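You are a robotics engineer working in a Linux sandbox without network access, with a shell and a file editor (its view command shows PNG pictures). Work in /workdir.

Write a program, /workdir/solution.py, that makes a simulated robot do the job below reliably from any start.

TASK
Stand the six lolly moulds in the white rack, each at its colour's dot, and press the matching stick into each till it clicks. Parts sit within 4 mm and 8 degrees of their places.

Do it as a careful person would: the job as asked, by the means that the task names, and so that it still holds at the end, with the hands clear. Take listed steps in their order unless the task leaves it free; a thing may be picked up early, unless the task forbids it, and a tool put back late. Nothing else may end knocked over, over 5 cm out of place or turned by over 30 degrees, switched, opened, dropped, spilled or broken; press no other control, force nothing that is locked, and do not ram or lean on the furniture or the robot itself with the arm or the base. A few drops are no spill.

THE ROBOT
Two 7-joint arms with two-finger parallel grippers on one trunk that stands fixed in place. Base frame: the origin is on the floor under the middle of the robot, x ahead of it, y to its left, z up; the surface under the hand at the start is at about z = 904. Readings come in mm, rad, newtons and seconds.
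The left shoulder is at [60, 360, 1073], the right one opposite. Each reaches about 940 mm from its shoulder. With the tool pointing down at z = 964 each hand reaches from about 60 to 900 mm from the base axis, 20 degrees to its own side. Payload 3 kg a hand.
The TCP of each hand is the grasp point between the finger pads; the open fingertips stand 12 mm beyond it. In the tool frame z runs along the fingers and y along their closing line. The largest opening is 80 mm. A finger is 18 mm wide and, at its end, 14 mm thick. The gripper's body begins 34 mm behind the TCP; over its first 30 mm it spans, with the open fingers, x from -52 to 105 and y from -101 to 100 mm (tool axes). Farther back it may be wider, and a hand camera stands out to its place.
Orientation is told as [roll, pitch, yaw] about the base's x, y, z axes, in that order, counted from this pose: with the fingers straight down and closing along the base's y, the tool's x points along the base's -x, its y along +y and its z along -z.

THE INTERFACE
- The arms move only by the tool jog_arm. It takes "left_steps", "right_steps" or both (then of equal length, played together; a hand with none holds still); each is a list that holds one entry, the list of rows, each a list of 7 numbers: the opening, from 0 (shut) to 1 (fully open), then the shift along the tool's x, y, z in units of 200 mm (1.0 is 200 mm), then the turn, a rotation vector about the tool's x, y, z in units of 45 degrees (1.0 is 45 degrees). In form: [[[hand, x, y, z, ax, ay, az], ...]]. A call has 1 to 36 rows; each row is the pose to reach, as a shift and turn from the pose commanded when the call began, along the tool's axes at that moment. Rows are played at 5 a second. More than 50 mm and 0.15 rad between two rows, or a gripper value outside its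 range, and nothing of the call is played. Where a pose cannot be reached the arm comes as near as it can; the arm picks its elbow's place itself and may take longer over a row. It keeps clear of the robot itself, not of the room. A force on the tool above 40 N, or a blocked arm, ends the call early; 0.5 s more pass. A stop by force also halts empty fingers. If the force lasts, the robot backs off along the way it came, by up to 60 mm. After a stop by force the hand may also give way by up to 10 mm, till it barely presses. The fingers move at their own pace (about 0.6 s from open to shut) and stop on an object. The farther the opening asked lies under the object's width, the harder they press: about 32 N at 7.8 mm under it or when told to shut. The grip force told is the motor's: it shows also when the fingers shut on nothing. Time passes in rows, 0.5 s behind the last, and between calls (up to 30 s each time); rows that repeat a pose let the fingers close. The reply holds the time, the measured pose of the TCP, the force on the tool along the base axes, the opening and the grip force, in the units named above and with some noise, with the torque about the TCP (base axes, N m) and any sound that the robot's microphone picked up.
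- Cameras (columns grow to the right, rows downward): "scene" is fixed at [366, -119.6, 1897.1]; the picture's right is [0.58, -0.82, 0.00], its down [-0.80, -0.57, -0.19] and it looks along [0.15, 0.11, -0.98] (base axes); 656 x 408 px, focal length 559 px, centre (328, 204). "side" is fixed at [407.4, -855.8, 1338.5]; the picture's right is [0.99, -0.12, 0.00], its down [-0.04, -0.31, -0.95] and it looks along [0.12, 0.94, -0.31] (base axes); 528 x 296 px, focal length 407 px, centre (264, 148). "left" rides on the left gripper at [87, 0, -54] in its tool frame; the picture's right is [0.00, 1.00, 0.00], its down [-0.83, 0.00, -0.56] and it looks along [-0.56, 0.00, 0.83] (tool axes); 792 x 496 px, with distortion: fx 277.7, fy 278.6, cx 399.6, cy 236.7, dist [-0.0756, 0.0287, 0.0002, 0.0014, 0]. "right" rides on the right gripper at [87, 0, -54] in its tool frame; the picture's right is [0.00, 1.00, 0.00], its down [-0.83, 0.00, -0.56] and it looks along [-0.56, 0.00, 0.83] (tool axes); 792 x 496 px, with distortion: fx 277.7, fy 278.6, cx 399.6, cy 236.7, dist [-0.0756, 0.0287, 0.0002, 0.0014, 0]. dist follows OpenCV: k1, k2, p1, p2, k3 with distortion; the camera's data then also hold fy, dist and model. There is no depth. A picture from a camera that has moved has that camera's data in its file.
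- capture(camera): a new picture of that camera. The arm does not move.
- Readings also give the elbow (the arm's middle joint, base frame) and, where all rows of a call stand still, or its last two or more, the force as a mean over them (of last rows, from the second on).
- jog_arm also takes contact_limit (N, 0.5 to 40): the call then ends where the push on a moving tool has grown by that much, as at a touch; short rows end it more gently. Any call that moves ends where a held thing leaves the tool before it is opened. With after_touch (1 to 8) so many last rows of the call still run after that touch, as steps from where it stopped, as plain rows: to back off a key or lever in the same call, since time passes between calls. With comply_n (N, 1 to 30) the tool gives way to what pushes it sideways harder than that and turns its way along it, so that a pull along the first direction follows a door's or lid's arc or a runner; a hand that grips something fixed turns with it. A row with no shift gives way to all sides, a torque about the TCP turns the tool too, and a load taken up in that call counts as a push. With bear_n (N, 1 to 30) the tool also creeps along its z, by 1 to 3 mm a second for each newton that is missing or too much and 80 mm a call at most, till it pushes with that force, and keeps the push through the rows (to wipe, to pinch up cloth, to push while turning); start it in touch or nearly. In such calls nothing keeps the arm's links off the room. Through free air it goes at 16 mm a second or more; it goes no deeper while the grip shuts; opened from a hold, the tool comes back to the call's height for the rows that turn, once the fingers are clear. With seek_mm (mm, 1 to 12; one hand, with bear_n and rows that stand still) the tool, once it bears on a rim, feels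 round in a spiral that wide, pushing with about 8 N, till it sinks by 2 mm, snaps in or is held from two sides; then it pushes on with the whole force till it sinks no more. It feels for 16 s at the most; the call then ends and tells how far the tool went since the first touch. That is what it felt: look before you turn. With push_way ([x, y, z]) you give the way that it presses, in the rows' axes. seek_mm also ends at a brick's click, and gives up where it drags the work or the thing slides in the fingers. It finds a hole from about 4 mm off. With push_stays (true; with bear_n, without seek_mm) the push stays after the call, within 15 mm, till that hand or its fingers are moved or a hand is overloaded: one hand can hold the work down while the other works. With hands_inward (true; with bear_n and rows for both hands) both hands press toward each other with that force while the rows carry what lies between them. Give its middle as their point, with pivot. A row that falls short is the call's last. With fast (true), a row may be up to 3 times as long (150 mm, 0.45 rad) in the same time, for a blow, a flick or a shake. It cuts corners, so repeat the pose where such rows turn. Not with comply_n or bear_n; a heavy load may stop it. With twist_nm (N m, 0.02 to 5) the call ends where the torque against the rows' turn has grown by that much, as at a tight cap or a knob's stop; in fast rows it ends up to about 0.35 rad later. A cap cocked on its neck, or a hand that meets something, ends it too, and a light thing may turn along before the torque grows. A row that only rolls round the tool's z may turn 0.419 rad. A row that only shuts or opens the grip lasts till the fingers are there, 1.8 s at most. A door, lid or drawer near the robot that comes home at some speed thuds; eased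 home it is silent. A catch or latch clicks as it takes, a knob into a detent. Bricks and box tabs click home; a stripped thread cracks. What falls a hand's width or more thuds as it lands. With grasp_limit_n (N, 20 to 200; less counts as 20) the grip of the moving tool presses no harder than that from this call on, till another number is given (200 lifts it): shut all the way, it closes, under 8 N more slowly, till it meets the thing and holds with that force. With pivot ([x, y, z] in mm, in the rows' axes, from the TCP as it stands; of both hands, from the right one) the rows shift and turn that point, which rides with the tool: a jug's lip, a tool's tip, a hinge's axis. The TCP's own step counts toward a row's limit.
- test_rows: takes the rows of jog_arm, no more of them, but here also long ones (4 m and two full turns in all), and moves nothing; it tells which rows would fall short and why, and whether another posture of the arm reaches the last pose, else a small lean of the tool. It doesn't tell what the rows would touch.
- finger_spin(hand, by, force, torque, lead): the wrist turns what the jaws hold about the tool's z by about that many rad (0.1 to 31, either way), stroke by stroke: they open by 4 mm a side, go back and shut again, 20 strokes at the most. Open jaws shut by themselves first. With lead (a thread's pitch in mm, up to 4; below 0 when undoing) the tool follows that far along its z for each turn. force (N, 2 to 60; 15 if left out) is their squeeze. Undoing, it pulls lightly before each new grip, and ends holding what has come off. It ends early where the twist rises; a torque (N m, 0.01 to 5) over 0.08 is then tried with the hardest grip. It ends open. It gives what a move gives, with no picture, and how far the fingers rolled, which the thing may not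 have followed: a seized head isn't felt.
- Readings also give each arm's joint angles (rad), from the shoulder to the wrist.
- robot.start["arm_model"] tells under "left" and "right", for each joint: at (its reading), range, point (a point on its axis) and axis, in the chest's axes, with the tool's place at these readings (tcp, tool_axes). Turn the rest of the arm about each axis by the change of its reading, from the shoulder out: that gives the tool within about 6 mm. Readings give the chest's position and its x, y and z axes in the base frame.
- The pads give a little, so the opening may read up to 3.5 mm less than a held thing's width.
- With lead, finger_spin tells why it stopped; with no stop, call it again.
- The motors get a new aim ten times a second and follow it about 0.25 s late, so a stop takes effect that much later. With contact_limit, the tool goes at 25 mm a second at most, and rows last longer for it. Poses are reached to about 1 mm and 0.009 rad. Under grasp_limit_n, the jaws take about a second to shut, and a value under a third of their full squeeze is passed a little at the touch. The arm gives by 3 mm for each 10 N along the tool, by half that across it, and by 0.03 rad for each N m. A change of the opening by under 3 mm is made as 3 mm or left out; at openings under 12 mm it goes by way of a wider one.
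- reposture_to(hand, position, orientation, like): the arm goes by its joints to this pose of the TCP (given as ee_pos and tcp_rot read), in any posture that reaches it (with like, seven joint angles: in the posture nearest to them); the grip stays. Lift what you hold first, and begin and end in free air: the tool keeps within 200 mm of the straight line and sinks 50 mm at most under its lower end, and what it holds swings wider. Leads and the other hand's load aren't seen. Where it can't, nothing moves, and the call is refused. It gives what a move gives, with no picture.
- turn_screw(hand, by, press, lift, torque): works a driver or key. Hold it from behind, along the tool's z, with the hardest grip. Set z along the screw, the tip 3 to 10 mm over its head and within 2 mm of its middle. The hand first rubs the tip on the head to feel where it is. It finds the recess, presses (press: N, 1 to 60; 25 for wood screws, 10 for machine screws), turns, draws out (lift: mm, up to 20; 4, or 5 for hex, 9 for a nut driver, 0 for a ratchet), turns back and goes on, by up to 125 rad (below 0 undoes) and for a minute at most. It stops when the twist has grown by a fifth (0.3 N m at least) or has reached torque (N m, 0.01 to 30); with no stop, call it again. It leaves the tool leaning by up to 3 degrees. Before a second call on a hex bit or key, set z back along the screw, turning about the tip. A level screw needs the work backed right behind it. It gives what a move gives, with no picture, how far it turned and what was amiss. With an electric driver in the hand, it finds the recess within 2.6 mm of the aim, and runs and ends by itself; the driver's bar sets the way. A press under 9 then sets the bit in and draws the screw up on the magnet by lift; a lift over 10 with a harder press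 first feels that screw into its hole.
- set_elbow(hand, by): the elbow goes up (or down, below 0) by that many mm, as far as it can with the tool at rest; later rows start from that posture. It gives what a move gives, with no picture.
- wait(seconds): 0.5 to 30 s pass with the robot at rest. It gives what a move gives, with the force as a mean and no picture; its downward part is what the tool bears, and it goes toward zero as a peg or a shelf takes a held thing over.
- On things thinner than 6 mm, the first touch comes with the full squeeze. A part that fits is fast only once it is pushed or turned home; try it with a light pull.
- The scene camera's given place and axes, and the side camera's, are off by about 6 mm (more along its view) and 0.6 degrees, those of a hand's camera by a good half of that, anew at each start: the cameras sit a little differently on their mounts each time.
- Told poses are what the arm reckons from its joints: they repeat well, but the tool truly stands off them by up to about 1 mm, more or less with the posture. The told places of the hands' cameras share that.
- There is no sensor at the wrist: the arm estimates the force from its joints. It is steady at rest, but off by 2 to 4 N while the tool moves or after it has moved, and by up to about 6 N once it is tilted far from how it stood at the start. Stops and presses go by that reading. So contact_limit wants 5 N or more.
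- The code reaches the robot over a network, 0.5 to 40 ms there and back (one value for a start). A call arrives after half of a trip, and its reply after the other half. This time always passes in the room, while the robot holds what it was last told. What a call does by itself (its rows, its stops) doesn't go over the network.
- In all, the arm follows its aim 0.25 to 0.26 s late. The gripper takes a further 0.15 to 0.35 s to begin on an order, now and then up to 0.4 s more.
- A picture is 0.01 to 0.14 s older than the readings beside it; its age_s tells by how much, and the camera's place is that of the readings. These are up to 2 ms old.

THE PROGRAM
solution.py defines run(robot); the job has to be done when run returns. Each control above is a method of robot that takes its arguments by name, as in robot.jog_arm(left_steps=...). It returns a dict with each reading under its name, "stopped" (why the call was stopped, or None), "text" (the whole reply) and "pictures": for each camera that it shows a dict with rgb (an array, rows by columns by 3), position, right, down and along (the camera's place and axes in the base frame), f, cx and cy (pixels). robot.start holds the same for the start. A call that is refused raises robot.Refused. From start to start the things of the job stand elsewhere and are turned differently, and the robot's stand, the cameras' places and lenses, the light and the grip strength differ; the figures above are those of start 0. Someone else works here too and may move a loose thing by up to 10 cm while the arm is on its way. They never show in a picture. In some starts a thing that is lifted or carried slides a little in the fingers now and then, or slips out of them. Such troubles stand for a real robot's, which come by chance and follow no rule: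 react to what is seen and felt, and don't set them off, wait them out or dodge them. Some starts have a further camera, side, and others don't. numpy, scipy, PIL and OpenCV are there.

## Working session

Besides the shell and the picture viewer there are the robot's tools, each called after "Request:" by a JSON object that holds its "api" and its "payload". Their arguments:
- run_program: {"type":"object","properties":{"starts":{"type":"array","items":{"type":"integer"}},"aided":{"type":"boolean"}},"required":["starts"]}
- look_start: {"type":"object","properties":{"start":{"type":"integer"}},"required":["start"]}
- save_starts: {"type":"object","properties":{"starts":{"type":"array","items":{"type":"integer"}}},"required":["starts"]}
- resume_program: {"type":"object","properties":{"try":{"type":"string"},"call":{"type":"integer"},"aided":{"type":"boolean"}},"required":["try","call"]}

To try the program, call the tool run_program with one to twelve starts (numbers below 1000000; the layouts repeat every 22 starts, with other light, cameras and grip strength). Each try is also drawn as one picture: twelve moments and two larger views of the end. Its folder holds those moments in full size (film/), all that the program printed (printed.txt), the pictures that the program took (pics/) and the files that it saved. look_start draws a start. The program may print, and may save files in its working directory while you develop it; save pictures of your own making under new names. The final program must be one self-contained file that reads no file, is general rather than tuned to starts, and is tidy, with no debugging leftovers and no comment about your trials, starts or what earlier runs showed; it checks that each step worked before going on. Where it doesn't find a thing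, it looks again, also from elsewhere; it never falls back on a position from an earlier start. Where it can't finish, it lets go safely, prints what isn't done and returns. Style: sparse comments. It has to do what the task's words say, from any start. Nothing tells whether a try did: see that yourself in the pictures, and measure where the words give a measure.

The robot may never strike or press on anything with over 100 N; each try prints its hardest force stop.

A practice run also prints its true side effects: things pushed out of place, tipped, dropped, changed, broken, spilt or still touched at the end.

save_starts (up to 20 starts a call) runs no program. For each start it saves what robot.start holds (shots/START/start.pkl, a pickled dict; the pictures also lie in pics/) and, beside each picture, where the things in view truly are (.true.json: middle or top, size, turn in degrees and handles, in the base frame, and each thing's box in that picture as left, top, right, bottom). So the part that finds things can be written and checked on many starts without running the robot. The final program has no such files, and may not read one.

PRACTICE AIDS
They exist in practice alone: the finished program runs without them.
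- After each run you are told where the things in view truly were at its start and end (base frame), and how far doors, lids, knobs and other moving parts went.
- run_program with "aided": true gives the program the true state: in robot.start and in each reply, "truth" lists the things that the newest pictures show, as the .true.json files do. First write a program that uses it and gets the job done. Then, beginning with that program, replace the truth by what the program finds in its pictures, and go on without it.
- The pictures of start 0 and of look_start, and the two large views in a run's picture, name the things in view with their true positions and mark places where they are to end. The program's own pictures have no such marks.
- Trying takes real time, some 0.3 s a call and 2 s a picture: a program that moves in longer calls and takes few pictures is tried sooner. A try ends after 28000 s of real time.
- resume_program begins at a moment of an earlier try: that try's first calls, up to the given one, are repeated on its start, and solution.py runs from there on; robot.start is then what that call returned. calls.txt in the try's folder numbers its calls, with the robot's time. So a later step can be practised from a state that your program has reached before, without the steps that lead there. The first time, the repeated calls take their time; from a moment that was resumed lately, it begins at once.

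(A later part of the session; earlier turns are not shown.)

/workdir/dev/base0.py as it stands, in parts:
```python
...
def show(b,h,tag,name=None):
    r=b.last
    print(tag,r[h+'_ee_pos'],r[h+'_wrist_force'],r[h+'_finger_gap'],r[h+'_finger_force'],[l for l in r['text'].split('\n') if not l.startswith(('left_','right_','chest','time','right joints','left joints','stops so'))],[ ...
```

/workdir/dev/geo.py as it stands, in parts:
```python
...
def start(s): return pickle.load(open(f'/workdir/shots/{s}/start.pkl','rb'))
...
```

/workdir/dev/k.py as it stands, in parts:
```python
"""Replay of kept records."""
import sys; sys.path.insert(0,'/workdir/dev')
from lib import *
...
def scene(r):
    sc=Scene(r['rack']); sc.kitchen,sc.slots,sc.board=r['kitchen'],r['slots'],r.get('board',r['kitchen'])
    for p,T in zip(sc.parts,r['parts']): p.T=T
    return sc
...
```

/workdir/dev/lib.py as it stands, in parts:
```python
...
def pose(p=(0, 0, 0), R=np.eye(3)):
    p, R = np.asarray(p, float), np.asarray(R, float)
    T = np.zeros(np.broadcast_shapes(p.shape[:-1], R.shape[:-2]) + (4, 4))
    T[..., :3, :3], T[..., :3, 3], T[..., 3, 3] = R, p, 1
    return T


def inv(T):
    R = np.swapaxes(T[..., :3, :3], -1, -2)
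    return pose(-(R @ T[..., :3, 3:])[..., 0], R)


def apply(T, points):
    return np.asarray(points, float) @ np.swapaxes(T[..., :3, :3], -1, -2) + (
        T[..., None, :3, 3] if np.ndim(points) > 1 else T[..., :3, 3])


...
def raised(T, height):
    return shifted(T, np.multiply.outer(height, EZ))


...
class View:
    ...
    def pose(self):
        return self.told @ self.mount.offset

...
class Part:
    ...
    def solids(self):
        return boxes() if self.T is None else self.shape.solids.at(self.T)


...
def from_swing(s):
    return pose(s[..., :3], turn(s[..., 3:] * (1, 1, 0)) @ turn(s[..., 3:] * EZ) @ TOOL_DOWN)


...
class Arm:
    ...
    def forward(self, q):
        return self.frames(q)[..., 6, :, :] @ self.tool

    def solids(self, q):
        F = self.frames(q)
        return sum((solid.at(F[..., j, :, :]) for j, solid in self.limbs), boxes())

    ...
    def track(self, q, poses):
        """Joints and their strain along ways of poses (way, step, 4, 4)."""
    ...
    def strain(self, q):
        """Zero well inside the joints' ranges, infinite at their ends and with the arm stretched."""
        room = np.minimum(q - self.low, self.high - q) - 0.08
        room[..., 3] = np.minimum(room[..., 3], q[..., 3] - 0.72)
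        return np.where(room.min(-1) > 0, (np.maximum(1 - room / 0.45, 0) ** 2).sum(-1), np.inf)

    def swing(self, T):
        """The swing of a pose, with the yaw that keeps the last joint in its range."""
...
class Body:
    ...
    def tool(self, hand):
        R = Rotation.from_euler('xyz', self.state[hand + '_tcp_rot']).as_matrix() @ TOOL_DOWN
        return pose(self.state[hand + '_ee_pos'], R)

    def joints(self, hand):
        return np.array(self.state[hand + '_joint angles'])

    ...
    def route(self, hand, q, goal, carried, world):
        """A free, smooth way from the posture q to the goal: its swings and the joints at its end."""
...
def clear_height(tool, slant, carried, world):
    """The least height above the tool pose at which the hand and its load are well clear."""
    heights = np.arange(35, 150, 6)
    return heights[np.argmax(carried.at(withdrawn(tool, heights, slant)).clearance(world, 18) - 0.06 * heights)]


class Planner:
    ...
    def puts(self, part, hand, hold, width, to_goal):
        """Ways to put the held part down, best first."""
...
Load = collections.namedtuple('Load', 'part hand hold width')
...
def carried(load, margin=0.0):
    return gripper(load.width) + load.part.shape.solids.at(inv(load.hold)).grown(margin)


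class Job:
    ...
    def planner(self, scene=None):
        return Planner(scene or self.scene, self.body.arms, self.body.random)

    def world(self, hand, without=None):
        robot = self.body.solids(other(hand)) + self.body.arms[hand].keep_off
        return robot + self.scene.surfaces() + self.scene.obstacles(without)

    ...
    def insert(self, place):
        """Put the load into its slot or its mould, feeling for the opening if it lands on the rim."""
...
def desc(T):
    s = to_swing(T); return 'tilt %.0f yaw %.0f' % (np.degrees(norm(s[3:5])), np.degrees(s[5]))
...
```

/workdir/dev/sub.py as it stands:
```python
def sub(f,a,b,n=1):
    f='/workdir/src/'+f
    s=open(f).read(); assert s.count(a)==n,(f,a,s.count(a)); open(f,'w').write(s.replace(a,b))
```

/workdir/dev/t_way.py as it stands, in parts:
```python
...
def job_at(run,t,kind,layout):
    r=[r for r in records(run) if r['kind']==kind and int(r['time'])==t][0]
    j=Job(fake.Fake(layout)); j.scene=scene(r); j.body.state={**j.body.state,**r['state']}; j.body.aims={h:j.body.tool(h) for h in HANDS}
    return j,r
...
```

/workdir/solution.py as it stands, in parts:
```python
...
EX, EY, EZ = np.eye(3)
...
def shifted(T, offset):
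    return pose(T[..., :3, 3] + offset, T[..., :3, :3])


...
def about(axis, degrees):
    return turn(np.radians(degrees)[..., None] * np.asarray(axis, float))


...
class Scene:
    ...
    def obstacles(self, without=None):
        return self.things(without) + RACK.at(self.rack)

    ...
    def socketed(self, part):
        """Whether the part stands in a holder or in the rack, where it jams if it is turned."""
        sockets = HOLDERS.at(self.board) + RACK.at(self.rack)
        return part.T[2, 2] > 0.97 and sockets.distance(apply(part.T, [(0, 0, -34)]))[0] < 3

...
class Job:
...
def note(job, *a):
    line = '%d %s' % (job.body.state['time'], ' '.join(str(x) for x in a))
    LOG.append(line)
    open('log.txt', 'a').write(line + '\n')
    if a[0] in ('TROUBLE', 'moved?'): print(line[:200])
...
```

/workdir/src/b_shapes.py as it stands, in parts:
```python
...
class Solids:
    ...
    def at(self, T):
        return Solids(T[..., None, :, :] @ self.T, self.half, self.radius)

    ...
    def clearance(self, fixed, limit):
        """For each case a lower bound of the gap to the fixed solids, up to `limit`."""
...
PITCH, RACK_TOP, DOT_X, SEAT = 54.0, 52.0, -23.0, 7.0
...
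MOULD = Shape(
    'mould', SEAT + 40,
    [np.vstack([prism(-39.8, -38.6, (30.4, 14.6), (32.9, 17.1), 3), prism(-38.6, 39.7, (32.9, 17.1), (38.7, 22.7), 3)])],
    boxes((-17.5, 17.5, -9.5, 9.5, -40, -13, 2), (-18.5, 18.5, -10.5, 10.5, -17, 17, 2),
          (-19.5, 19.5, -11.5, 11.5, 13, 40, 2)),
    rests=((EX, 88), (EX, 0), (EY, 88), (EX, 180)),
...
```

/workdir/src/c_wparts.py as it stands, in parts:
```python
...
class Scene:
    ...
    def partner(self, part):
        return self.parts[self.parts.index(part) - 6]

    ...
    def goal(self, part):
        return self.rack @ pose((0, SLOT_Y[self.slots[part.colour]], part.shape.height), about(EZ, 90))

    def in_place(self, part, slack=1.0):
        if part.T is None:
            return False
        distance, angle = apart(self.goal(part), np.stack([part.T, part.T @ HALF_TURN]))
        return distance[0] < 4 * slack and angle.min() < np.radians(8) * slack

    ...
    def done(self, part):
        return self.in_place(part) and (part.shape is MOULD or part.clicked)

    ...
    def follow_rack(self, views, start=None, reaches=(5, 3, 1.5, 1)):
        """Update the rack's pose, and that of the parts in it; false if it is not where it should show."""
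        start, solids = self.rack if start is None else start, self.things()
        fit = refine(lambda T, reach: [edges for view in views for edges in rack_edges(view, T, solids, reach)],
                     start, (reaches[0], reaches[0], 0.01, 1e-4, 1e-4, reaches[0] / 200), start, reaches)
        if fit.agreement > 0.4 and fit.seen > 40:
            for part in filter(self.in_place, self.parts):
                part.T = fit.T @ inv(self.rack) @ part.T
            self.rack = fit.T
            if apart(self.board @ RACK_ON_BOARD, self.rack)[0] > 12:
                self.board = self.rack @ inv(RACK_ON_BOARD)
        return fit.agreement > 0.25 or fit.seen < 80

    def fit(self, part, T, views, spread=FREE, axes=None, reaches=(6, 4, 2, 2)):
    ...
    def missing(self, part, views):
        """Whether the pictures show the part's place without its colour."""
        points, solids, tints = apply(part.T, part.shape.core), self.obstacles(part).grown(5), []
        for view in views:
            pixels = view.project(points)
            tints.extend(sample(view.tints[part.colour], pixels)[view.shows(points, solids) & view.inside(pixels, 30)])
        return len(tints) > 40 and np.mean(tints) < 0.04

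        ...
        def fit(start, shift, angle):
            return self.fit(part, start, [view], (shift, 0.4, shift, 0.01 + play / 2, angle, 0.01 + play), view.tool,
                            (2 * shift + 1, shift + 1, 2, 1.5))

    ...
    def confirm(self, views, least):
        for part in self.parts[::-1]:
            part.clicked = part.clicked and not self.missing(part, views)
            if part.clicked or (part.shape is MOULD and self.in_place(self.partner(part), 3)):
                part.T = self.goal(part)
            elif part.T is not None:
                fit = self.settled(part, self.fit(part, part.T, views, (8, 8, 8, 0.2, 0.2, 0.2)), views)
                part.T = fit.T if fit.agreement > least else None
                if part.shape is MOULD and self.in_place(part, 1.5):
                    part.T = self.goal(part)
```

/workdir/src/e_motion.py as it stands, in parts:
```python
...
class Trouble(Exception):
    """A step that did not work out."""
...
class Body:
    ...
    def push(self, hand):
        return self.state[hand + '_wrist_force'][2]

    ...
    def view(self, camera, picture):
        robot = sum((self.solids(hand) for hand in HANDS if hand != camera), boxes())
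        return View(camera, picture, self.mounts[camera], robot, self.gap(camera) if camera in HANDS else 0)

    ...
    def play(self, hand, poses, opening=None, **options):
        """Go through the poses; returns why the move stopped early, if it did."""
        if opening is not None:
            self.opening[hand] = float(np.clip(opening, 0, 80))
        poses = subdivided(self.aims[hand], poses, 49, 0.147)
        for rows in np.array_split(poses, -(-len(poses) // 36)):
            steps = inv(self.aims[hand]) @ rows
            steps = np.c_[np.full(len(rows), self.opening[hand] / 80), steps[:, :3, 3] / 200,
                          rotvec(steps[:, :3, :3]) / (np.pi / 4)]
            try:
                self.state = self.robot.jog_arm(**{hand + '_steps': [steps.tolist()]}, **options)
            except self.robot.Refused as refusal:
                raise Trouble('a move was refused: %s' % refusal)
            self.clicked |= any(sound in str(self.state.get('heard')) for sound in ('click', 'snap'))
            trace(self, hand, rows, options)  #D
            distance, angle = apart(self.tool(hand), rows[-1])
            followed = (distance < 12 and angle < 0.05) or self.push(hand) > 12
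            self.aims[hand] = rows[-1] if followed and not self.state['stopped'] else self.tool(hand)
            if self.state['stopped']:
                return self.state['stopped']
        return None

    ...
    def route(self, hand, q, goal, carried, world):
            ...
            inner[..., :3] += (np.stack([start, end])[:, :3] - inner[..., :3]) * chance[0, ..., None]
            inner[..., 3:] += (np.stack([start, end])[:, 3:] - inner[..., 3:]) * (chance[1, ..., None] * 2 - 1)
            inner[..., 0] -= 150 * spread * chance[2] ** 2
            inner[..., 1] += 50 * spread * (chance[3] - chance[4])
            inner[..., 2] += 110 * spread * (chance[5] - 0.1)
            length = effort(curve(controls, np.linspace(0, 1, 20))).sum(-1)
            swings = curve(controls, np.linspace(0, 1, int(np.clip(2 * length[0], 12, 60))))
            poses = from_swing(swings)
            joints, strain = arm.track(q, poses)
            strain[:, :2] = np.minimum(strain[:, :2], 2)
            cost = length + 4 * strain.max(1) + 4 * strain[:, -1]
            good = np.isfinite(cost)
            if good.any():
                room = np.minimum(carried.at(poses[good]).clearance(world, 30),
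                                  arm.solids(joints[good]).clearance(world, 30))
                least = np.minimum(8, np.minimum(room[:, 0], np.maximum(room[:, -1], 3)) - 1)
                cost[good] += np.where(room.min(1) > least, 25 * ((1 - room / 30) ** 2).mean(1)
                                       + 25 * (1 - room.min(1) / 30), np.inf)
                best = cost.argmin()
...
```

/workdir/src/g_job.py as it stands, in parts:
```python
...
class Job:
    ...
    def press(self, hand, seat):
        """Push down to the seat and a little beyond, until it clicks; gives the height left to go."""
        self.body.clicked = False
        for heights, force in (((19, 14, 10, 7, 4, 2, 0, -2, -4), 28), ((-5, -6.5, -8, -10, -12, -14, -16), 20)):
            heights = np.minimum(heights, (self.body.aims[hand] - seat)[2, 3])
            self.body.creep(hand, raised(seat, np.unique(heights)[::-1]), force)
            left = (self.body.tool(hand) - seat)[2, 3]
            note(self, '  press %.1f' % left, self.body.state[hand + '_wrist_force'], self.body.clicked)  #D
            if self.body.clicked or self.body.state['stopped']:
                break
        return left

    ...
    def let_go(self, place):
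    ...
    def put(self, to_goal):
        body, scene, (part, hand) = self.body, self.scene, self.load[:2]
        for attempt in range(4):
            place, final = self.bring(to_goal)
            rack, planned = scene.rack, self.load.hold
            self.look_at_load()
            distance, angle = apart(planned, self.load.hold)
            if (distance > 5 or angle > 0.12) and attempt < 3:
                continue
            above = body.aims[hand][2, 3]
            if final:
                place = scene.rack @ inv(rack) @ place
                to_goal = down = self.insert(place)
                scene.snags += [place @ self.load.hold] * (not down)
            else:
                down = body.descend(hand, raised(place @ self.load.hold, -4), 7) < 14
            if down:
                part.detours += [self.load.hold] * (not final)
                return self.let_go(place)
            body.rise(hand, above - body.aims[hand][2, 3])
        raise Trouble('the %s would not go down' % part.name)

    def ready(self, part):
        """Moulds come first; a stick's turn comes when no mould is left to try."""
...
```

```bash
cd /workdir && cat dev/t_way.py src/d_arm.py src/a_core.py dev/sub.py dev/build.sh
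```

```text
from k import *
import fake
np.set_printoptions(precision=1,suppress=True,linewidth=200)
def job_at(run,t,kind,layout):
    r=[r for r in records(run) if r['kind']==kind and int(r['time'])==t][0]
    j=Job(fake.Fake(layout)); j.scene=scene(r); j.body.state={**j.body.state,**r['state']}; j.body.aims={h:j.body.tool(h) for h in HANDS}
    return j,r
if __name__=='__main__':
    j,r=job_at('014_start34',416,'hand',12); part=j.scene.parts[r['part']]; hand='right'
    load=Load(part,hand,inv(r['T'])@j.body.tool(hand),r['load'][2]); world=j.world(hand)
    print('start room',carried(load,4).at(j.body.tool(hand)).clearance(world,30), j.body.arms[hand].solids(j.body.joints(hand)).clearance(world,30))
    for put in j.planner().puts(*load,True)[:14]:
        h=clear_height(put.tool,0,carried(load,4),world); P=raised(put.tool,np.array([h,14,0]))
        way=j.body.route(hand,j.body.joints(hand),P[0],carried(load,4),world)
        print('%.1f'%put.cost,put.final,desc(put.tool),put.tool[:3,3],h,carried(load,4).at(P[0]).clearance(world,30),way is not None, way is not None and j.body.arms[hand].track(way[1],P[None])[1])
# ---------------------------------------------------------------- arms

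def to_swing(T):
    """A tool pose as position, lean (a level rotation vector) and yaw."""
    q = Rotation.from_matrix(T[..., :3, :3].reshape(-1, 3, 3) @ TOOL_DOWN).as_quat(canonical=True)
    yaw = 2 * np.arctan2(q[:, 2], q[:, 3])
    lean = (Rotation.from_quat(q) * Rotation.from_rotvec(-yaw[:, None] * EZ)).as_rotvec()
    return np.concatenate([T[..., :3, 3], np.c_[lean[:, :2], yaw].reshape(T.shape[:-2] + (3,))], -1)


def from_swing(s):
    return pose(s[..., :3], turn(s[..., 3:] * (1, 1, 0)) @ turn(s[..., 3:] * EZ) @ TOOL_DOWN)


def limb(a, b, radius, side, width=0):
    half = np.array([width / 2, 0, norm(b - a) / 2])
    return Solids(pose((a + b + side * width) / 2, frame(b - a, side))[None], half[None], np.array([radius]))


class Arm:
    """An arm's kinematics; `track` moves the joints as little as possible, as the robot does."""

    def __init__(self, model, chest):
        self.at = np.array(model['at'])
        self.low, self.high = np.array(model['range']).T
        self.points = p = apply(chest, model['point'])
        self.axes = a = unit(model['axis']) @ chest[:3, :3].T
        self.tool = chest @ pose(model['tcp'], frame(model['tool_axes'][2], model['tool_axes'][0]))
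        self.twists = np.zeros((7, 4, 4))
        self.twists[:, :3, :3], self.twists[:, :3, 3] = np.cross(np.eye(3), a[:, None]), np.cross(p, a)
        self.side = np.sign(p[0, 1])
        flange, forearm = apply(self.tool, (0, 0, -207)), a[4] * np.sign(a[4] @ (p[3] - p[4]))
        self.limbs = ((2, limb(p[1], p[3], 68.0, a[3])), (4, limb(p[3], p[4], 62.0, a[5])),
                      (4, limb(p[4] + 170 * forearm, p[4], 48.0, -self.side * a[5], 82)),
                      (5, limb(p[4], flange, 52.0, a[5])),
                      (5, limb(flange, apply(self.tool, (0, 0, -245)), 48.0, a[5])))
        shoulder = p[0] * (1, -1, 1)
        self.keep_off = limb(shoulder - 300 * EZ, shoulder + 60 * EZ, 160.0, EX)    # round the other shoulder
        self.home = pose((330, 430 * self.side, COUNTER_HEIGHT + 290), TOOL_DOWN)
        self.rest = np.array([0, 0, 0, 2, 0, 1.4, 0])
        self.rest = self.reach(self.home[None], self.rest)[0][0]

    def frames(self, q):
        angle = (q - self.at)[..., None, None]
        F = np.eye(4) + np.sin(angle) * self.twists + (1 - np.cos(angle)) * (self.twists @ self.twists)
        for j in range(1, 7):
            F[..., j, :, :] = F[..., j - 1, :, :] @ F[..., j, :, :]
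        return F

    def forward(self, q):
        return self.frames(q)[..., 6, :, :] @ self.tool

    def solids(self, q):
        F = self.frames(q)
        return sum((solid.at(F[..., j, :, :]) for j, solid in self.limbs), boxes())

    def step(self, q, goal):
        """The joints after one step toward the goal, and the error (mm) before it."""
        F = self.frames(q)
        T = F[..., 6, :, :] @ self.tool
        axes = (F[..., :3, :3] @ self.axes[..., None])[..., 0]
        points = (F[..., :3, :3] @ self.points[..., None])[..., 0] + F[..., :3, 3]
        J = np.concatenate([np.cross(axes, T[..., None, :3, 3] - points) / 300, axes], -1)
        error = np.concatenate([(goal[..., :3, 3] - T[..., :3, 3]) / 300,
                                np.cross(T[..., :3, :3], goal[..., :3, :3], axis=-2).sum(-1) / 2], -1)
        change = J @ np.linalg.solve(np.swapaxes(J, -1, -2) @ J + 1e-3 * np.eye(6), error[..., None])
        return q + np.clip(change[..., 0], -0.5, 0.5), 300 * norm(error)

    def track(self, q, poses):
        """Joints and their strain along ways of poses (way, step, 4, 4)."""
        q, joints, misses = np.broadcast_to(q, poses.shape[:-3] + (7,)), [], []
        for k in range(poses.shape[-3]):
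            for _ in range(3):
                q, miss = self.step(q, poses[..., k, :, :])
            joints.append(q)
            misses.append(miss)
        joints = np.stack(joints, -2)
        return joints, np.where(np.stack(misses, -1) < 3, self.strain(joints), np.inf)

    def strain(self, q):
        """Zero well inside the joints' ranges, infinite at their ends and with the arm stretched."""
        room = np.minimum(q - self.low, self.high - q) - 0.08
        room[..., 3] = np.minimum(room[..., 3], q[..., 3] - 0.72)
        return np.where(room.min(-1) > 0, (np.maximum(1 - room / 0.45, 0) ** 2).sum(-1), np.inf)

    def swing(self, T):
        """The swing of a pose, with the yaw that keeps the last joint in its range."""
        s = to_swing(T)
        out = s[..., :2] - self.points[0, :2]
        middle = np.arctan2(out[..., 1], out[..., 0]) - (
            self.low[6] + self.high[6]) / 2 * np.sign(self.axes[6] @ self.tool[:3, 2])
        s[..., 5] = middle + (s[..., 5] - middle + np.pi) % (2 * np.pi) - np.pi
        return s

    def reach(self, goals, q):
        """Joints and strain at each goal, going there directly from the posture q."""
        start, end = self.swing(self.forward(q)), self.swing(goals)
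        for s in np.linspace(0, 1, 8)[1:]:
            q = self.step(np.broadcast_to(q, (len(goals), 7)), from_swing(start + s * (end - start)))[0]
        q, strain = self.track(q, goals[:, None])
        return q[:, 0], strain[:, 0]
"""Stand six lolly moulds in their rack and press the matching stick into each."""
import collections
import contextlib
import copy
import functools
import itertools

import cv2
import numpy as np
from scipy import ndimage
from scipy.optimize import linear_sum_assignment
from scipy.spatial.transform import Rotation

HANDS = ('left', 'right')
COLOURS = ('red', 'orange', 'yellow', 'green', 'blue', 'purple')
EX, EY, EZ = np.eye(3)
TOOL_DOWN = np.diag([-1.0, 1.0, -1.0])
HALF_TURN = np.diag([-1.0, -1.0, 1.0, 1.0])


# ---------------------------------------------------------------- poses (4 x 4, mm)

def norm(v):
    return np.linalg.norm(v, axis=-1)


def unit(v):
    v = np.asarray(v, float)
    return v / np.maximum(norm(v), 1e-9)[..., None]


def turn(rotvec):
    rotvec = np.asarray(rotvec, float)
    return Rotation.from_rotvec(rotvec.reshape(-1, 3)).as_matrix().reshape(rotvec.shape[:-1] + (3, 3))


def rotvec(R):
    return Rotation.from_matrix(R.reshape(-1, 3, 3)).as_rotvec().reshape(R.shape[:-2] + (3,))


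def pose(p=(0, 0, 0), R=np.eye(3)):
    p, R = np.asarray(p, float), np.asarray(R, float)
    T = np.zeros(np.broadcast_shapes(p.shape[:-1], R.shape[:-2]) + (4, 4))
    T[..., :3, :3], T[..., :3, 3], T[..., 3, 3] = R, p, 1
    return T


def inv(T):
    R = np.swapaxes(T[..., :3, :3], -1, -2)
    return pose(-(R @ T[..., :3, 3:])[..., 0], R)


def apply(T, points):
    return np.asarray(points, float) @ np.swapaxes(T[..., :3, :3], -1, -2) + (
        T[..., None, :3, 3] if np.ndim(points) > 1 else T[..., :3, 3])


def shifted(T, offset):
    return pose(T[..., :3, 3] + offset, T[..., :3, :3])


def raised(T, height):
    return shifted(T, np.multiply.outer(height, EZ))


def small(x):
    return pose(x[..., :3], turn(x[..., 3:]))


def apart(A, B):
    """Distance (mm) and angle (rad) between poses."""
    D = inv(A) @ B
    return norm(D[..., :3, 3]), norm(rotvec(D[..., :3, :3]))


def blend(A, B, s):
    """Poses at the fractions s of the straight way from A to B."""
    s = np.asarray(s, float)[..., None]
    w = rotvec(B[..., :3, :3] @ np.swapaxes(A[..., :3, :3], -1, -2))
    return pose(A[..., :3, 3] * (1 - s) + B[..., :3, 3] * s, turn(w * s) @ A[..., :3, :3])


def frame(z, x):
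    """Axes with the given z and with x as near as possible to the given one."""
    z = unit(z)
    y = unit(np.cross(z, x))
    return np.stack([np.cross(y, z), y, np.broadcast_to(z, y.shape)], -1)


def about(axis, degrees):
    return turn(np.radians(degrees)[..., None] * np.asarray(axis, float))


def grid(*axes):
    return np.stack(np.meshgrid(*axes, indexing='ij'), -1)


def sub(f,a,b,n=1):
    f='/workdir/src/'+f
    s=open(f).read(); assert s.count(a)==n,(f,a,s.count(a)); open(f,'w').write(s.replace(a,b))
#!/bin/bash
# no argument: lib + debug solution; "final": solution without the debug lines
cd /workdir; cat src/[a-z]_*.py > dev/lib.py
if [ "$1" = final ]; then cat src/[a-y]_*.py | grep -v '#D$' > solution.py; elif [ "$1" = dev ]; then cp dev/lib.py solution.py; fi
```

```bash
cd /workdir/dev && cat > /tmp/t1.py <<'E'
import sys; sys.path.insert(0,'/workdir/dev')
from t_way import *
j,r=job_at('026_start62',196,'hand',18); part=j.scene.parts[r['part']]; hand='left'
arm=j.body.arms[hand]; q=j.body.joints(hand)
print(q.round(2).tolist(), arm.low, arm.high, arm.strain(q))
load=Load(part,hand,inv(r['T'])@j.body.tool(hand),r['load'][2]); world=j.world(hand)
print('start room',carried(load,4).at(j.body.tool(hand)).clearance(world,30), arm.solids(q).clearance(world,30))
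P=raised(j.body.tool(hand),np.arange(0,131,10))
jj,st=arm.track(q,P[None]); print(st, carried(load,4).at(P).clearance(world,30), arm.solids(jj).clearance(world,30))
for put in j.planner().puts(*load,True)[:6]:
    h=clear_height(put.tool,0,carried(load,4),world); P=raised(put.tool,np.array([h,14,0]))
    way=j.body.route(hand,q,P[0],carried(load,4),world)
    print('%.1f'%put.cost,put.final,desc(put.tool),put.tool[:3,3],h,carried(load,4).at(P[0]).clearance(world,30),way is not None, way is not None and arm.track(way[1],P[None])[1])
E
OMP_NUM_THREADS=1 python /tmp/t1.py; grep -B12 '^190 take' ../runs/026_start62/log.txt | head -3; sed -n '/^196 TROUBLE/,+14p' ../runs/026_start62/log.txt | cut -c1-150
```

```text
[0.09, 0.76, 0.46, 1.13, -0.07, 1.19, 2.0] [-2.9 -1.7 -2.9  0.1 -2.9 -0.6 -3.6] [2.9 1.7 2.9 3.  2.9 3.1 2.1] inf
start room 30.0 30.0
[[inf inf inf inf inf inf inf inf inf inf inf inf inf inf]] [30. 30. 30. 30. 30. 30. 30. 30. 30. 30. 30. 30. 30. 30.] [[ 30.   30.   30.   30.   30.   30.   30.   30.   22.3  12.3   2.3  -7.7 -17.7 -27. ]]
1.4 True tilt 15 yaw -89 [652.4 -68.5 991.8] 95 20.289283903978877 False False
172   hand 0.70 132 [-0.3 -0.   0.4 -0.1  0.3 -0.1]
        true err [ 0.6 -0.4 -0.6] tilt 1/0
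      . 175.1 r n9 [ 654.   51. 1087.] e[-0.7  0.3  0.1] F[ 1.4 -1.5  1.2] g22.2  
196 TROUBLE there is no free way with the yellow mould
      . 198.0 l n1 [ 763.   40. 1040.] e[ 0.3  0.1 -0.1] F[ 0.9 -0.1 -1.3] g21.8  
      . 199.5 l n5 [ 763.   40. 1075.] e[ 0.3  0.  -0.3] F[-1.  -0.3 -1. ] g21.8  
      . 210.8 l n31 [ 517.  -82. 1099.] e[ 0.6 -0.1  0. ] F[ 0.4  0.3 -0.6] g21.8  
      . 217.5 l n31 [ 440. -156. 1009.] e[ 0.1 -0.3 -0.2] F[0.3 0.2 0.8] g21.8  
217   put stop cost 4.5 tilt 15 yaw 140 [ 439.7 -155.8  943.8] False
      . 218.2 l n1 [ 440. -156. 1009.] e[ 0.5 -0.1 -0.6] F[0.  0.9 0.3] g21.8  
      . 220.8 l n15 [ 440. -156.  904.] e[-0.2 -1.  70.3] F[-0.3  0.3  0.8] g21.8 stopped in row 7 (left hand): the force on the tool changed by as mu
      . 221.7 l n1 [ 440. -157.  974.] e[ 0.8  0.8 -0.3] F[-0.7  0.  -0.1] g34.7  
      . 223.1 l n4 [ 440. -157. 1009.] e[ 0.3  0.4 -0.2] F[-1.  -0.5 -0.9] g34.7  
      . drift 1.34 room -8 sway 84
      . 227.8 l n21 [ 731.   35. 1116.] e[-0.8  1.3 -0.6] F[-0.5 -0.9 -0.8] g80.0  
      . drift 0.61 room 18 sway 13
      . 229.6 l n1 [ 730.   37. 1115.] e[-0. -0.  0.] F[ 0.5 -0.1 -1.2] g80.0  0.01
      . 232.9 l n14 [ 736.   23. 1109.] e[ 0.   0.1 -0.1] F[-0.4  0.2 -1.1] g80.0  
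```

```bash
cd /workdir && cp -r src /tmp/src_v5 && cd dev && python - <<'E'
from sub import sub
# 1 rack updates only from steep views
sub('c_wparts.py','''        """Update the rack's pose, and that of the parts in it; false if it is not where it should show."""
''','''        """False if the rack is not where it should show. A look from above also updates its pose and its parts'."""
''')
sub('c_wparts.py','''        if fit.agreement > 0.4 and fit.seen > 40:
''','''        eyes = apply(inv(start), [view.pose[:3, 3] for view in views]) - (0, 0, RACK_TOP)
        if fit.agreement > 0.4 and fit.seen > 40 and (eyes[:, 2] > 1.2 * np.abs(eyes[:, 0])).any():
''')
# 2 sticks are always measured
sub('c_wparts.py','''            part.clicked = part.clicked and not self.missing(part, views)
            if part.clicked or (part.shape is MOULD and self.in_place(self.partner(part), 3)):
''','''            if part.shape is MOULD and self.in_place(self.partner(part), 3):
''')
sub('c_wparts.py','''                if part.shape is MOULD and self.in_place(part, 1.5):
                    part.T = self.goal(part)
''','''                if part.shape is MOULD and self.in_place(part, 1.5):
                    part.T = self.goal(part)
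            part.clicked &= self.in_place(part)
''')
# 3, 4
sub('g_job.py','''                part.detours += [self.load.hold] * (not final)
                return self.let_go(place)
''','''                part.detours += [self.load.hold] * (not final)
                self.let_go(place)
                if final and not scene.done(part):
                    raise Trouble('the %s did not click' % part.name)
                return
''')
sub('g_job.py','''            if self.body.clicked or self.body.state['stopped']:
                break
        return left''','''            if self.body.clicked or self.body.state['stopped'] or self.body.push(hand) > 22:
                break
        return left''')
# 5
sub('e_motion.py','''            if self.state['stopped']:
                return self.state['stopped']
        return None''','''            if 'left the tool' in str(self.state['stopped']):
                raise Trouble('the %s hand has lost its load' % hand)
            if self.state['stopped']:
                return self.state['stopped']
        return None''')
# 6
sub('d_arm.py','''    def track(self, q, poses):''','''    def track(self, q, poses, slack=0.0):''')
sub('d_arm.py','''self.strain(joints), np.inf)

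    def strain(self, q):
        """Zero well inside the joints' ranges, infinite at their ends and with the arm stretched."""
        room = np.minimum(q - self.low, self.high - q) - 0.08
        room[..., 3] = np.minimum(room[..., 3], q[..., 3] - 0.72)
        return np.where(room.min(-1) > 0, (np.maximum(1 - room / 0.45, 0) ** 2).sum(-1), np.inf)
''','''self.strain(joints, slack), np.inf)

    def leeway(self, q):
        """How far each joint is from the ends of its range; a stretched elbow counts as an end."""
        leeway = np.minimum(q - self.low, self.high - q) - 0.08
        leeway[..., 3] = np.minimum(leeway[..., 3], q[..., 3] - 0.72)
        return leeway

    def strain(self, q, slack):
        leeway = self.leeway(q)
        return np.where(leeway.min(-1) > -slack, (np.maximum(1 - leeway / 0.45, 0) ** 2).sum(-1), np.inf)
''')
sub('e_motion.py','''            joints, strain = arm.track(q, poses)
            strain[:, :2] = np.minimum(strain[:, :2], 2)
''','''            joints, strain = arm.track(q, poses, slack=max(0, 0.02 - arm.leeway(q).min()))
            strain[:, :2] = np.minimum(strain[:, :2], 2)
''')
E
cd .. && bash dev/build.sh && cd dev && sed -i 's/arm.strain(q))/arm.strain(q,0))/' /tmp/t1.py && OMP_NUM_THREADS=1 python /tmp/t1.py | tail -2; grep -n 'strain(' ../src/*.py; grep -h 'left the tool' ../runs/02*/calls.txt | head -3; cat fake.py | head -60
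```

```text
[[inf inf inf inf inf inf inf inf inf inf inf inf inf inf]] [30. 30. 30. 30. 30. 30. 30. 30. 30. 30. 30. 30. 30. 30.] [[ 30.   30.   30.   30.   30.   30.   30.   30.   22.3  12.3   2.3  -7.7 -17.7 -27. ]]
1.4 True tilt 15 yaw -89 [652.4 -68.5 991.8] 95 20.289283903978877 False False
../src/d_arm.py:78:        return joints, np.where(np.stack(misses, -1) < 3, self.strain(joints, slack), np.inf)
../src/d_arm.py:86:    def strain(self, q, slack):
"""Kinematic stand-in for the robot (no physics)."""
import sys,pickle,numpy as np
sys.path.insert(0,'/workdir/dev')
import lib as L
from scipy.spatial.transform import Rotation
class Fake:
    class Refused(Exception): pass
    def __init__(s,n):
        s.start=pickle.load(open(f'/workdir/shots/{n}/start.pkl','rb')); s.state=dict(s.start)
        chest=L.pose(s.start['chest position'],np.transpose(s.start['chest axes']))
        s.arms={h:L.Arm(s.start['arm_model'][h],chest) for h in L.HANDS}
        s.q={h:np.array(s.start[h+'_joint angles']) for h in L.HANDS}; s.t=0; s.calls=0
    def jog_arm(s,left_steps=None,right_steps=None,**kw):
        for h,rows in (('left',left_steps),('right',right_steps)):
            if rows is None: continue
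            rows=np.array(rows[0]); assert 1<=len(rows)<=36
            a=s.arms[h]; T0=a.forward(s.q[h])
            P=T0@L.pose(rows[:,1:4]*200,L.turn(rows[:,4:]*np.pi/4))
            PP=np.concatenate([T0[None],P]); d,w=L.apart(PP[:-1],PP[1:]); assert d.max()<50 and w.max()<.15,(d,w)
            fine=np.concatenate([L.blend(A,B,[.5,1]) for A,B in zip(PP[:-1],PP[1:])])
            q,c=a.track(s.q[h],fine); s.q[h]=q[-1]; T=a.forward(q[-1])
            s.state[h+'_ee_pos']=T[:3,3].tolist(); s.state[h+'_tcp_rot']=Rotation.from_matrix(T[:3,:3]@L.TOOL_DOWN).as_euler('xyz').tolist()
            s.state[h+'_joint angles']=q[-1].tolist(); s.state[h+'_finger_gap']=rows[-1,0]*80
            s.t+=len(rows)*.2+.5; s.calls+=1
        s.state['time']=s.t; s.state['stopped']=None
        return dict(s.state)
    def capture(s,camera): return {'pictures':{camera:s.start['pictures'][camera]}}
```

```bash
cd /workdir/dev && cat >> /tmp/t1.py <<'E'
print('leeway',arm.leeway(q).round(3).tolist())
P=raised(j.planner().puts(*load,True)[0].tool,95)
s0,s1=arm.swing(arm.forward(q)),arm.swing(P); print(np.round(s0,2).tolist(),np.round(s1,2).tolist())
S=np.linspace(s0,s1,30); jj,st=arm.track(q,from_swing(S)[None],0.1); print(np.round(jj[0][::3],2).tolist()); print(st)
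print(arm.forward(q)[:3,3], j.body.tool(hand)[:3,3])
E
OMP_NUM_THREADS=1 python /tmp/t1.py | tail -7
```

```text
[[inf inf inf inf inf inf inf inf inf inf inf inf inf inf]] [30. 30. 30. 30. 30. 30. 30. 30. 30. 30. 30. 30. 30. 30.] [[ 30.   30.   30.   30.   30.   30.   30.   30.   22.3  12.3   2.3  -7.7 -17.7 -27. ]]
1.4 True tilt 15 yaw -89 [652.4 -68.5 991.8] 95 20.289283903978877 False False
leeway [2.695, 0.884, 2.326, 0.406, 2.712, 1.685, -0.003]
[763.37, 40.95, 1040.58, -0.27, -0.01, 1.57] [652.44, -68.51, 1086.77, 0.26, 0.01, -1.56]
[[0.09, 0.76, 0.46, 1.13, -0.07, 1.19, 2.0], [0.1, 0.76, 0.49, 1.13, -0.15, 1.22, 1.74], [0.11, 0.76, 0.52, 1.12, -0.22, 1.27, 1.47], [0.13, 0.76, 0.56, 1.1, -0.29, 1.32, 1.2], [0.15, 0.77, 0.59, 1.07, -0.36, 1.38, 0.93], [0.17, 0.79, 0.62, 1.03, -0.43, 1.44, 0.65], [0.21, 0.81, 0.65, 0.98, -0.49, 1.52, 0.37], [0.25, 0.84, 0.67, 0.92, -0.56, 1.6, 0.08], [0.31, 0.87, 0.68, 0.84, -0.62, 1.68, -0.23], [0.38, 0.92, 0.69, 0.73, -0.68, 1.78, -0.54]]
[[1.  0.7 0.4 0.2 0.1 0.  0.  0.  0.  0.  0.  0.  0.  0.1 0.1 0.1 0.1 0.1 0.2 0.2 0.3 0.3 0.4 0.4 0.5 0.6 0.8 1.  1.2 inf]]
[ 763.4   40.9 1040.6] [ 763.1   40.5 1039.7]
```

```bash
cd /workdir && bash dev/build.sh dev && cat >> solution.py <<'E'

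_survey = Job.survey
def survey(self):
    first = self.scene.slots is None
    _survey(self)
    if first:
        sc = self.scene
        mode = int(self.body.robot.start['right_ee_pos'][0]) % 2
        note(self, 'PERTURB', mode); print('mode', mode)
        if mode:
            M = sc.rack @ pose((-25, 45, 0), about(EZ, 4)) @ inv(sc.rack)
            for p in sc.parts:
                if sc.socketed(p): p.T = M @ p.T
            sc.rack, sc.board = M @ sc.rack, M @ sc.board
        else:
            for p in sc.parts:
                if not sc.socketed(p):
                    for d in [(-60, 30, 0), (-60, -30, 0), (0, 60, 0), (0, -60, 0), (30, 0, 0)]:
                        if p.shape.solids.at(shifted(p.T, d)).clearance(sc.obstacles(p), 20) > 10:
                            p.T = shifted(p.T, d); note(self, 'shifted', p.name, d); break
Job.survey = survey
E
python - <<'E'
import pickle
for n in range(22):
    try: print(n,int(pickle.load(open(f'/workdir/shots/{n}/start.pkl','rb'))['right_ee_pos'][0])%2,end=' | ')
    except Exception as e: print(n,'-',end=' | ')
E
```

```text
0 1 | 1 0 | 2 1 | 3 0 | 4 0 | 5 1 | 6 0 | 7 1 | 8 1 | 9 0 | 10 1 | 11 0 | 12 0 | 13 1 | 14 0 | 15 0 | 16 0 | 17 1 | 18 0 | 19 1 | 20 0 | 21 1 | 
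```

Request:
{"api": "run_program", "payload": {"starts": [8,9,10,16], "aided": true}}

```text
start 8: the program ran to its end; ended at 479 s after 243 calls; force stops 0; side effects: none; picture: runs/027_start8/film.png
truly, at the start (base frame, mm): red lolly mould middle [671.0, -116.0, 954.0], turned 85.0 degrees; orange lolly mould middle [679.0, -230.0, 954.0], turned -105.0 degrees; yellow lolly mould middle [668.0, 42.0, 954.0], turned -92.0 degrees; green lolly mould middle [713.0, -176.0, 954.0], turned -90.0 degrees; blue lolly mould middle [713.0, -68.0, 954.0], turned -90.0 degrees; purple lolly mould middle [713.0, -14.0, 954.0], turned -90.0 degrees; red lolly stick middle [484.0, -176.0, 965.0], turned -90.0 degrees; orange lolly stick middle [510.0, 108.0, 919.0], turned -150.0 degrees; yellow lolly stick middle [441.0, -262.0, 951.0], turned -178.0 degrees; green lolly stick middle [484.0, -14.0, 965.0], turned -90.0 degrees; blue lolly stick middle [484.0, -122.0, 965.0], turned -90.0 degrees; purple lolly stick middle [484.0, -68.0, 965.0], turned -90.0 degrees; toaster lever middle [611.0, 230.0, 1030.0], slid to -0.0 (shut 0.0, open 76.0); toaster browning dial middle [502.0, 200.0, 942.0], turned to 100.0 degrees (shut 0.0, open 250.0); toaster middle [642.0, 230.0, 999.0], turned -90.0 degrees; toaster cancel button middle [505.0, 260.0, 942.0], slid to -0.0 (shut 0.0, open 2.0)
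truly, at the end (base frame, mm): red lolly mould middle [604.0, 39.0, 961.0], turned 90.0 degrees; orange lolly mould middle [604.0, -15.0, 961.0], turned -90.0 degrees; yellow lolly mould middle [605.0, -69.0, 961.0], turned -90.0 degrees; green lolly mould middle [604.0, -123.0, 961.0], turned 90.0 degrees; blue lolly mould middle [605.0, -177.0, 961.0], turned -90.0 degrees; purple lolly mould middle [604.0, -230.0, 961.0], turned -90.0 degrees; red lolly stick middle [604.0, 39.0, 998.0], turned -90.0 degrees; orange lolly stick middle [604.0, -14.0, 998.0], turned 90.0 degrees; yellow lolly stick middle [605.0, -68.0, 998.0], turned 89.0 degrees; green lolly stick middle [604.0, -123.0, 998.0], turned -90.0 degrees; blue lolly stick middle [605.0, -176.0, 998.0], turned -90.0 degrees; purple lolly stick middle [604.0, -231.0, 998.0], turned -90.0 degrees; kitchen scale tare button middle [469.0, -476.0, 923.0], slid to -0.0 (shut 0.0, open 2.0); kettle lid middle [621.0, 505.0, 1119.0], turned to -0.0 degrees (shut 0.0, open 82.0); kettle switch middle [523.0, 453.0, 942.0], turned to 0.0 degrees (shut 0.0, open 14.0); mug middle [505.0, -600.0, 951.0], turned -110.0 degrees
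truly, parts that move: toaster lever slides from 0 (shut) to 76 (open) mm: -0 at the start, -0 to -0 on the way, -0 at the end; toaster browning dial turns from 0 (shut) to 250 (open) degrees: 100 at the start, 100 to 100 on the way, 100 at the end; toaster cancel button slides from 0 (shut) to 2 (open) mm: -0 at the start, -0 to -0 on the way, -0 at the end; dial turns from 0 (shut) to 355 (open) degrees: 0 at the start, 0 to 0 on the way, 0 at the end; kitchen scale tare button slides from 0 (shut) to 2 (open) mm: -0 at the start, -0 to -0 on the way, -0 at the end; kettle lid turns from 0 (shut) to 82 (open) degrees: -0 at the start, -0 to -0 on the way, -0 at the end; kettle switch turns from 0 (shut) to 14 (open) degrees: 0 at the start, 0 to 0 on the way, 0 at the end
mode 1
64 TROUBLE the blue mould is not where it was
All six moulds stand in the rack with their sticks in.
sim 479 real 925 cpu 101

start 9: the program ran to its end; ended at 668 s after 292 calls; force stops 0; side effects: none; picture: runs/027_start9/film.png
truly, at the start (base frame, mm): red lolly mould middle [763.0, -22.0, 954.0], turned -90.0 degrees; orange lolly mould middle [769.0, -230.0, 914.0], turned -161.0 degrees; yellow lolly mould middle [763.0, 140.0, 954.0], turned -90.0 degrees; green lolly mould middle [724.0, -76.0, 954.0], turned 89.0 degrees; blue lolly mould middle [763.0, 32.0, 954.0], turned -90.0 degrees; purple lolly mould middle [763.0, 86.0, 954.0], turned -90.0 degrees; red lolly stick middle [586.0, -118.0, 929.0], turned -13.0 degrees; orange lolly stick middle [571.0, 189.0, 929.0], turned 54.0 degrees; yellow lolly stick middle [444.0, -132.0, 919.0], turned -81.0 degrees; green lolly stick middle [372.0, 145.0, 927.0], turned 129.0 degrees; blue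 lolly stick middle [534.0, -22.0, 965.0], turned -90.0 degrees; purple lolly stick middle [534.0, 32.0, 965.0], turned -90.0 degrees; toaster lever middle [661.0, 330.0, 1030.0], slid to -0.0 (shut 0.0, open 76.0); toaster browning dial middle [552.0, 300.0, 942.0], turned to 100.0 degrees (shut 0.0, open 250.0); toaster middle [692.0, 330.0, 999.0], turned -90.0 degrees; toaster cancel button middle [555.0, 360.0, 942.0], slid to -0.0 (shut 0.0, open 2.0)
truly, at the end (base frame, mm): red lolly mould middle [655.0, 141.0, 961.0], turned -91.0 degrees; orange lolly mould middle [654.0, 88.0, 961.0], turned 89.0 degrees; yellow lolly mould middle [654.0, 34.0, 961.0], turned -90.0 degrees; green lolly mould middle [653.0, -21.0, 961.0], turned 90.0 degrees; blue lolly mould middle [653.0, -75.0, 961.0], turned -91.0 degrees; purple lolly mould middle [652.0, -129.0, 961.0], turned -90.0 degrees; red lolly stick middle [655.0, 140.0, 998.0], turned 89.0 degrees; orange lolly stick middle [655.0, 87.0, 999.0], turned 92.0 degrees; yellow lolly stick middle [654.0, 33.0, 998.0], turned 90.0 degrees; green lolly stick middle [653.0, -22.0, 998.0], turned -91.0 degrees; blue lolly stick middle [653.0, -76.0, 998.0], turned -90.0 degrees; purple lolly stick middle [652.0, -130.0, 998.0], turned -90.0 degrees; kitchen scale tare button middle [519.0, -376.0, 923.0], slid to -0.0 (shut 0.0, open 2.0); mug middle [555.0, -500.0, 951.0], turned -110.0 degrees; toaster cancel button middle [555.0, 360.0, 942.0], slid to -0.0 (shut 0.0, open 2.0); toaster browning dial middle [552.0, 300.0, 942.0], turned to 100.0 degrees (shut 0.0, open 250.0)
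truly, parts that move: toaster lever slides from 0 (shut) to 76 (open) mm: -0 at the start, -0 to -0 on the way, -0 at the end; toaster browning dial turns from 0 (shut) to 250 (open) degrees: 100 at the start, 100 to 100 on the way, 100 at the end; toaster cancel button slides from 0 (shut) to 2 (open) mm: -0 at the start, -0 to -0 on the way, -0 at the end; dial turns from 0 (shut) to 355 (open) degrees: 0 at the start, 0 to 0 on the way, 0 at the end; kitchen scale tare button slides from 0 (shut) to 2 (open) mm: -0 at the start, -0 to -0 on the way, -0 at the end
mode 0
66 TROUBLE the red stick is not where it was
All six moulds stand in the rack with their sticks in.
sim 667 real 1241 cpu 191

start 10: the program ran to its end; ended at 546 s after 251 calls; force stops 0; side effects: none; picture: runs/027_start10/film.png
truly, at the start (base frame, mm): red lolly mould middle [763.0, -122.0, 954.0], turned -90.0 degrees; orange lolly mould middle [763.0, -230.0, 954.0], turned -90.0 degrees; yellow lolly mould middle [724.0, 105.0, 944.0], turned 177.0 degrees; green lolly mould middle [763.0, -176.0, 954.0], turned -90.0 degrees; blue lolly mould middle [763.0, -68.0, 954.0], turned -90.0 degrees; purple lolly mould middle [763.0, -14.0, 954.0], turned -90.0 degrees; red lolly stick middle [534.0, -176.0, 965.0], turned -90.0 degrees; orange lolly stick middle [528.0, 116.0, 919.0], turned 108.0 degrees; yellow lolly stick middle [541.0, -318.0, 924.0], turned 179.0 degrees; green lolly stick middle [350.0, -93.0, 919.0], turned 6.0 degrees; blue lolly stick middle [534.0, -122.0, 965.0], turned -90.0 degrees; purple lolly stick middle [534.0, -68.0, 965.0], turned -90.0 degrees; toaster lever middle [661.0, 230.0, 1030.0], slid to -0.0 (shut 0.0, open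 76.0); toaster middle [692.0, 230.0, 999.0], turned -90.0 degrees; toaster browning dial middle [552.0, 200.0, 942.0], turned to 100.0 degrees (shut 0.0, open 250.0); toaster cancel button middle [555.0, 260.0, 942.0], slid to -0.0 (shut 0.0, open 2.0)
truly, at the end (base frame, mm): red lolly mould middle [654.0, 37.0, 961.0], turned -90.0 degrees; orange lolly mould middle [652.0, -17.0, 961.0], turned -90.0 degrees; yellow lolly mould middle [653.0, -71.0, 961.0], turned -90.0 degrees; green lolly mould middle [653.0, -125.0, 961.0], turned 90.0 degrees; blue lolly mould middle [653.0, -179.0, 961.0], turned -90.0 degrees; purple lolly mould middle [654.0, -232.0, 961.0], turned -90.0 degrees; red lolly stick middle [654.0, 36.0, 998.0], turned -90.0 degrees; orange lolly stick middle [652.0, -18.0, 998.0], turned 91.0 degrees; yellow lolly stick middle [653.0, -72.0, 998.0], turned -91.0 degrees; green lolly stick middle [653.0, -125.0, 998.0], turned -90.0 degrees; blue lolly stick middle [653.0, -180.0, 998.0], turned -90.0 degrees; purple lolly stick middle [654.0, -232.0, 998.0], turned -90.0 degrees; kitchen scale tare button middle [519.0, -476.0, 923.0], slid to -0.0 (shut 0.0, open 2.0); kettle switch middle [573.0, 453.0, 942.0], turned to 0.0 degrees (shut 0.0, open 14.0); kettle lid middle [671.0, 505.0, 1119.0], turned to -0.0 degrees (shut 0.0, open 82.0); mug middle [555.0, -600.0, 951.0], turned -110.0 degrees
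truly, parts that move: toaster lever slides from 0 (shut) to 76 (open) mm: -0 at the start, -0 to -0 on the way, -0 at the end; toaster browning dial turns from 0 (shut) to 250 (open) degrees: 100 at the start, 100 to 100 on the way, 100 at the end; toaster cancel button slides from 0 (shut) to 2 (open) mm: -0 at the start, -0 to -0 on the way, -0 at the end; kitchen scale tare button slides from 0 (shut) to 2 (open) mm: -0 at the start, -0 to -0 on the way, -0 at the end; kettle switch turns from 0 (shut) to 14 (open) degrees: 0 at the start, 0 to 0 on the way, 0 at the end; kettle lid turns from 0 (shut) to 82 (open) degrees: -0 at the start, -0 to -0 on the way, -0 at the end; dial turns from 0 (shut) to 355 (open) degrees: 0 at the start, 0 to 0 on the way, 0 at the end; top drawer slides from 0 (shut) to 475 (open) mm: 0 at the start, 0 to 0 on the way, 0 at the end
mode 1
63 TROUBLE the green mould is not where it was
All six moulds stand in the rack with their sticks in.
sim 546 real 1055 cpu 130

start 16: the program ran to its end; ended at 778 s after 315 calls; force stops 0; side effects: none; picture: runs/027_start16/film.png
truly, at the start (base frame, mm): red lolly mould middle [763.0, -22.0, 954.0], turned -90.0 degrees; orange lolly mould middle [763.0, -130.0, 954.0], turned -90.0 degrees; yellow lolly mould middle [759.0, 213.0, 947.0], turned 90.0 degrees; green lolly mould middle [763.0, -76.0, 954.0], turned -90.0 degrees; blue lolly mould middle [763.0, 32.0, 954.0], turned -90.0 degrees; purple lolly mould middle [859.0, 91.0, 914.0], turned -87.0 degrees; red lolly stick middle [573.0, -74.0, 929.0], turned 13.0 degrees; orange lolly stick middle [423.0, 228.0, 919.0], turned 59.0 degrees; yellow lolly stick middle [577.0, -206.0, 923.0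], turned -163.0 degrees; green lolly stick middle [534.0, 86.0, 965.0], turned -90.0 degrees; blue lolly stick middle [581.0, 7.0, 929.0], turned 13.0 degrees; purple lolly stick middle [534.0, 32.0, 965.0], turned -90.0 degrees; toaster lever middle [661.0, 330.0, 1030.0], slid to -0.0 (shut 0.0, open 76.0); toaster browning dial middle [552.0, 300.0, 942.0], turned to 100.0 degrees (shut 0.0, open 250.0); kitchen scale tare button middle [519.0, -376.0, 923.0], slid to -0.0 (shut 0.0, open 2.0); toaster middle [692.0, 330.0, 999.0], turned -90.0 degrees
truly, at the end (base frame, mm): red lolly mould middle [653.0, 138.0, 961.0], turned 91.0 degrees; orange lolly mould middle [653.0, 84.0, 961.0], turned -90.0 degrees; yellow lolly mould middle [653.0, 30.0, 961.0], turned 90.0 degrees; green lolly mould middle [654.0, -23.0, 961.0], turned -90.0 degrees; blue lolly mould middle [654.0, -77.0, 961.0], turned -90.0 degrees; purple lolly mould middle [653.0, -132.0, 961.0], turned 90.0 degrees; red lolly stick middle [653.0, 138.0, 998.0], turned 91.0 degrees; orange lolly stick middle [653.0, 83.0, 998.0], turned -89.0 degrees; yellow lolly stick middle [653.0, 29.0, 998.0], turned -90.0 degrees; green lolly stick middle [654.0, -23.0, 999.0], turned -91.0 degrees; blue lolly stick middle [654.0, -77.0, 999.0], turned 90.0 degrees; purple lolly stick middle [653.0, -132.0, 998.0], turned -90.0 degrees; kitchen scale tare button middle [519.0, -376.0, 923.0], slid to -0.0 (shut 0.0, open 2.0); mug middle [555.0, -500.0, 951.0], turned -110.0 degrees; toaster cancel button middle [555.0, 360.0, 942.0], slid to -0.0 (shut 0.0, open 2.0); toaster browning dial middle [552.0, 300.0, 942.0], turned to 100.0 degrees (shut 0.0, open 250.0)
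truly, parts that move: toaster lever slides from 0 (shut) to 76 (open) mm: -0 at the start, -0 to -0 on the way, -0 at the end; toaster browning dial turns from 0 (shut) to 250 (open) degrees: 100 at the start, 100 to 100 on the way, 100 at the end; kitchen scale tare button slides from 0 (shut) to 2 (open) mm: -0 at the start, -0 to -0 on the way, -0 at the end; toaster cancel button slides from 0 (shut) to 2 (open) mm: -0 at the start, -0 to -0 on the way, -0 at the end; dial turns from 0 (shut) to 355 (open) degrees: 0 at the start, 0 to 0 on the way, 0 at the end; kettle switch turns from 0 (shut) to 14 (open) degrees: 0 at the start, 0 to 0 on the way, 0 at the end
mode 0
69 TROUBLE the yellow stick has moved
All six moulds stand in the rack with their sticks in.
sim 778 real 1480 cpu 290
```

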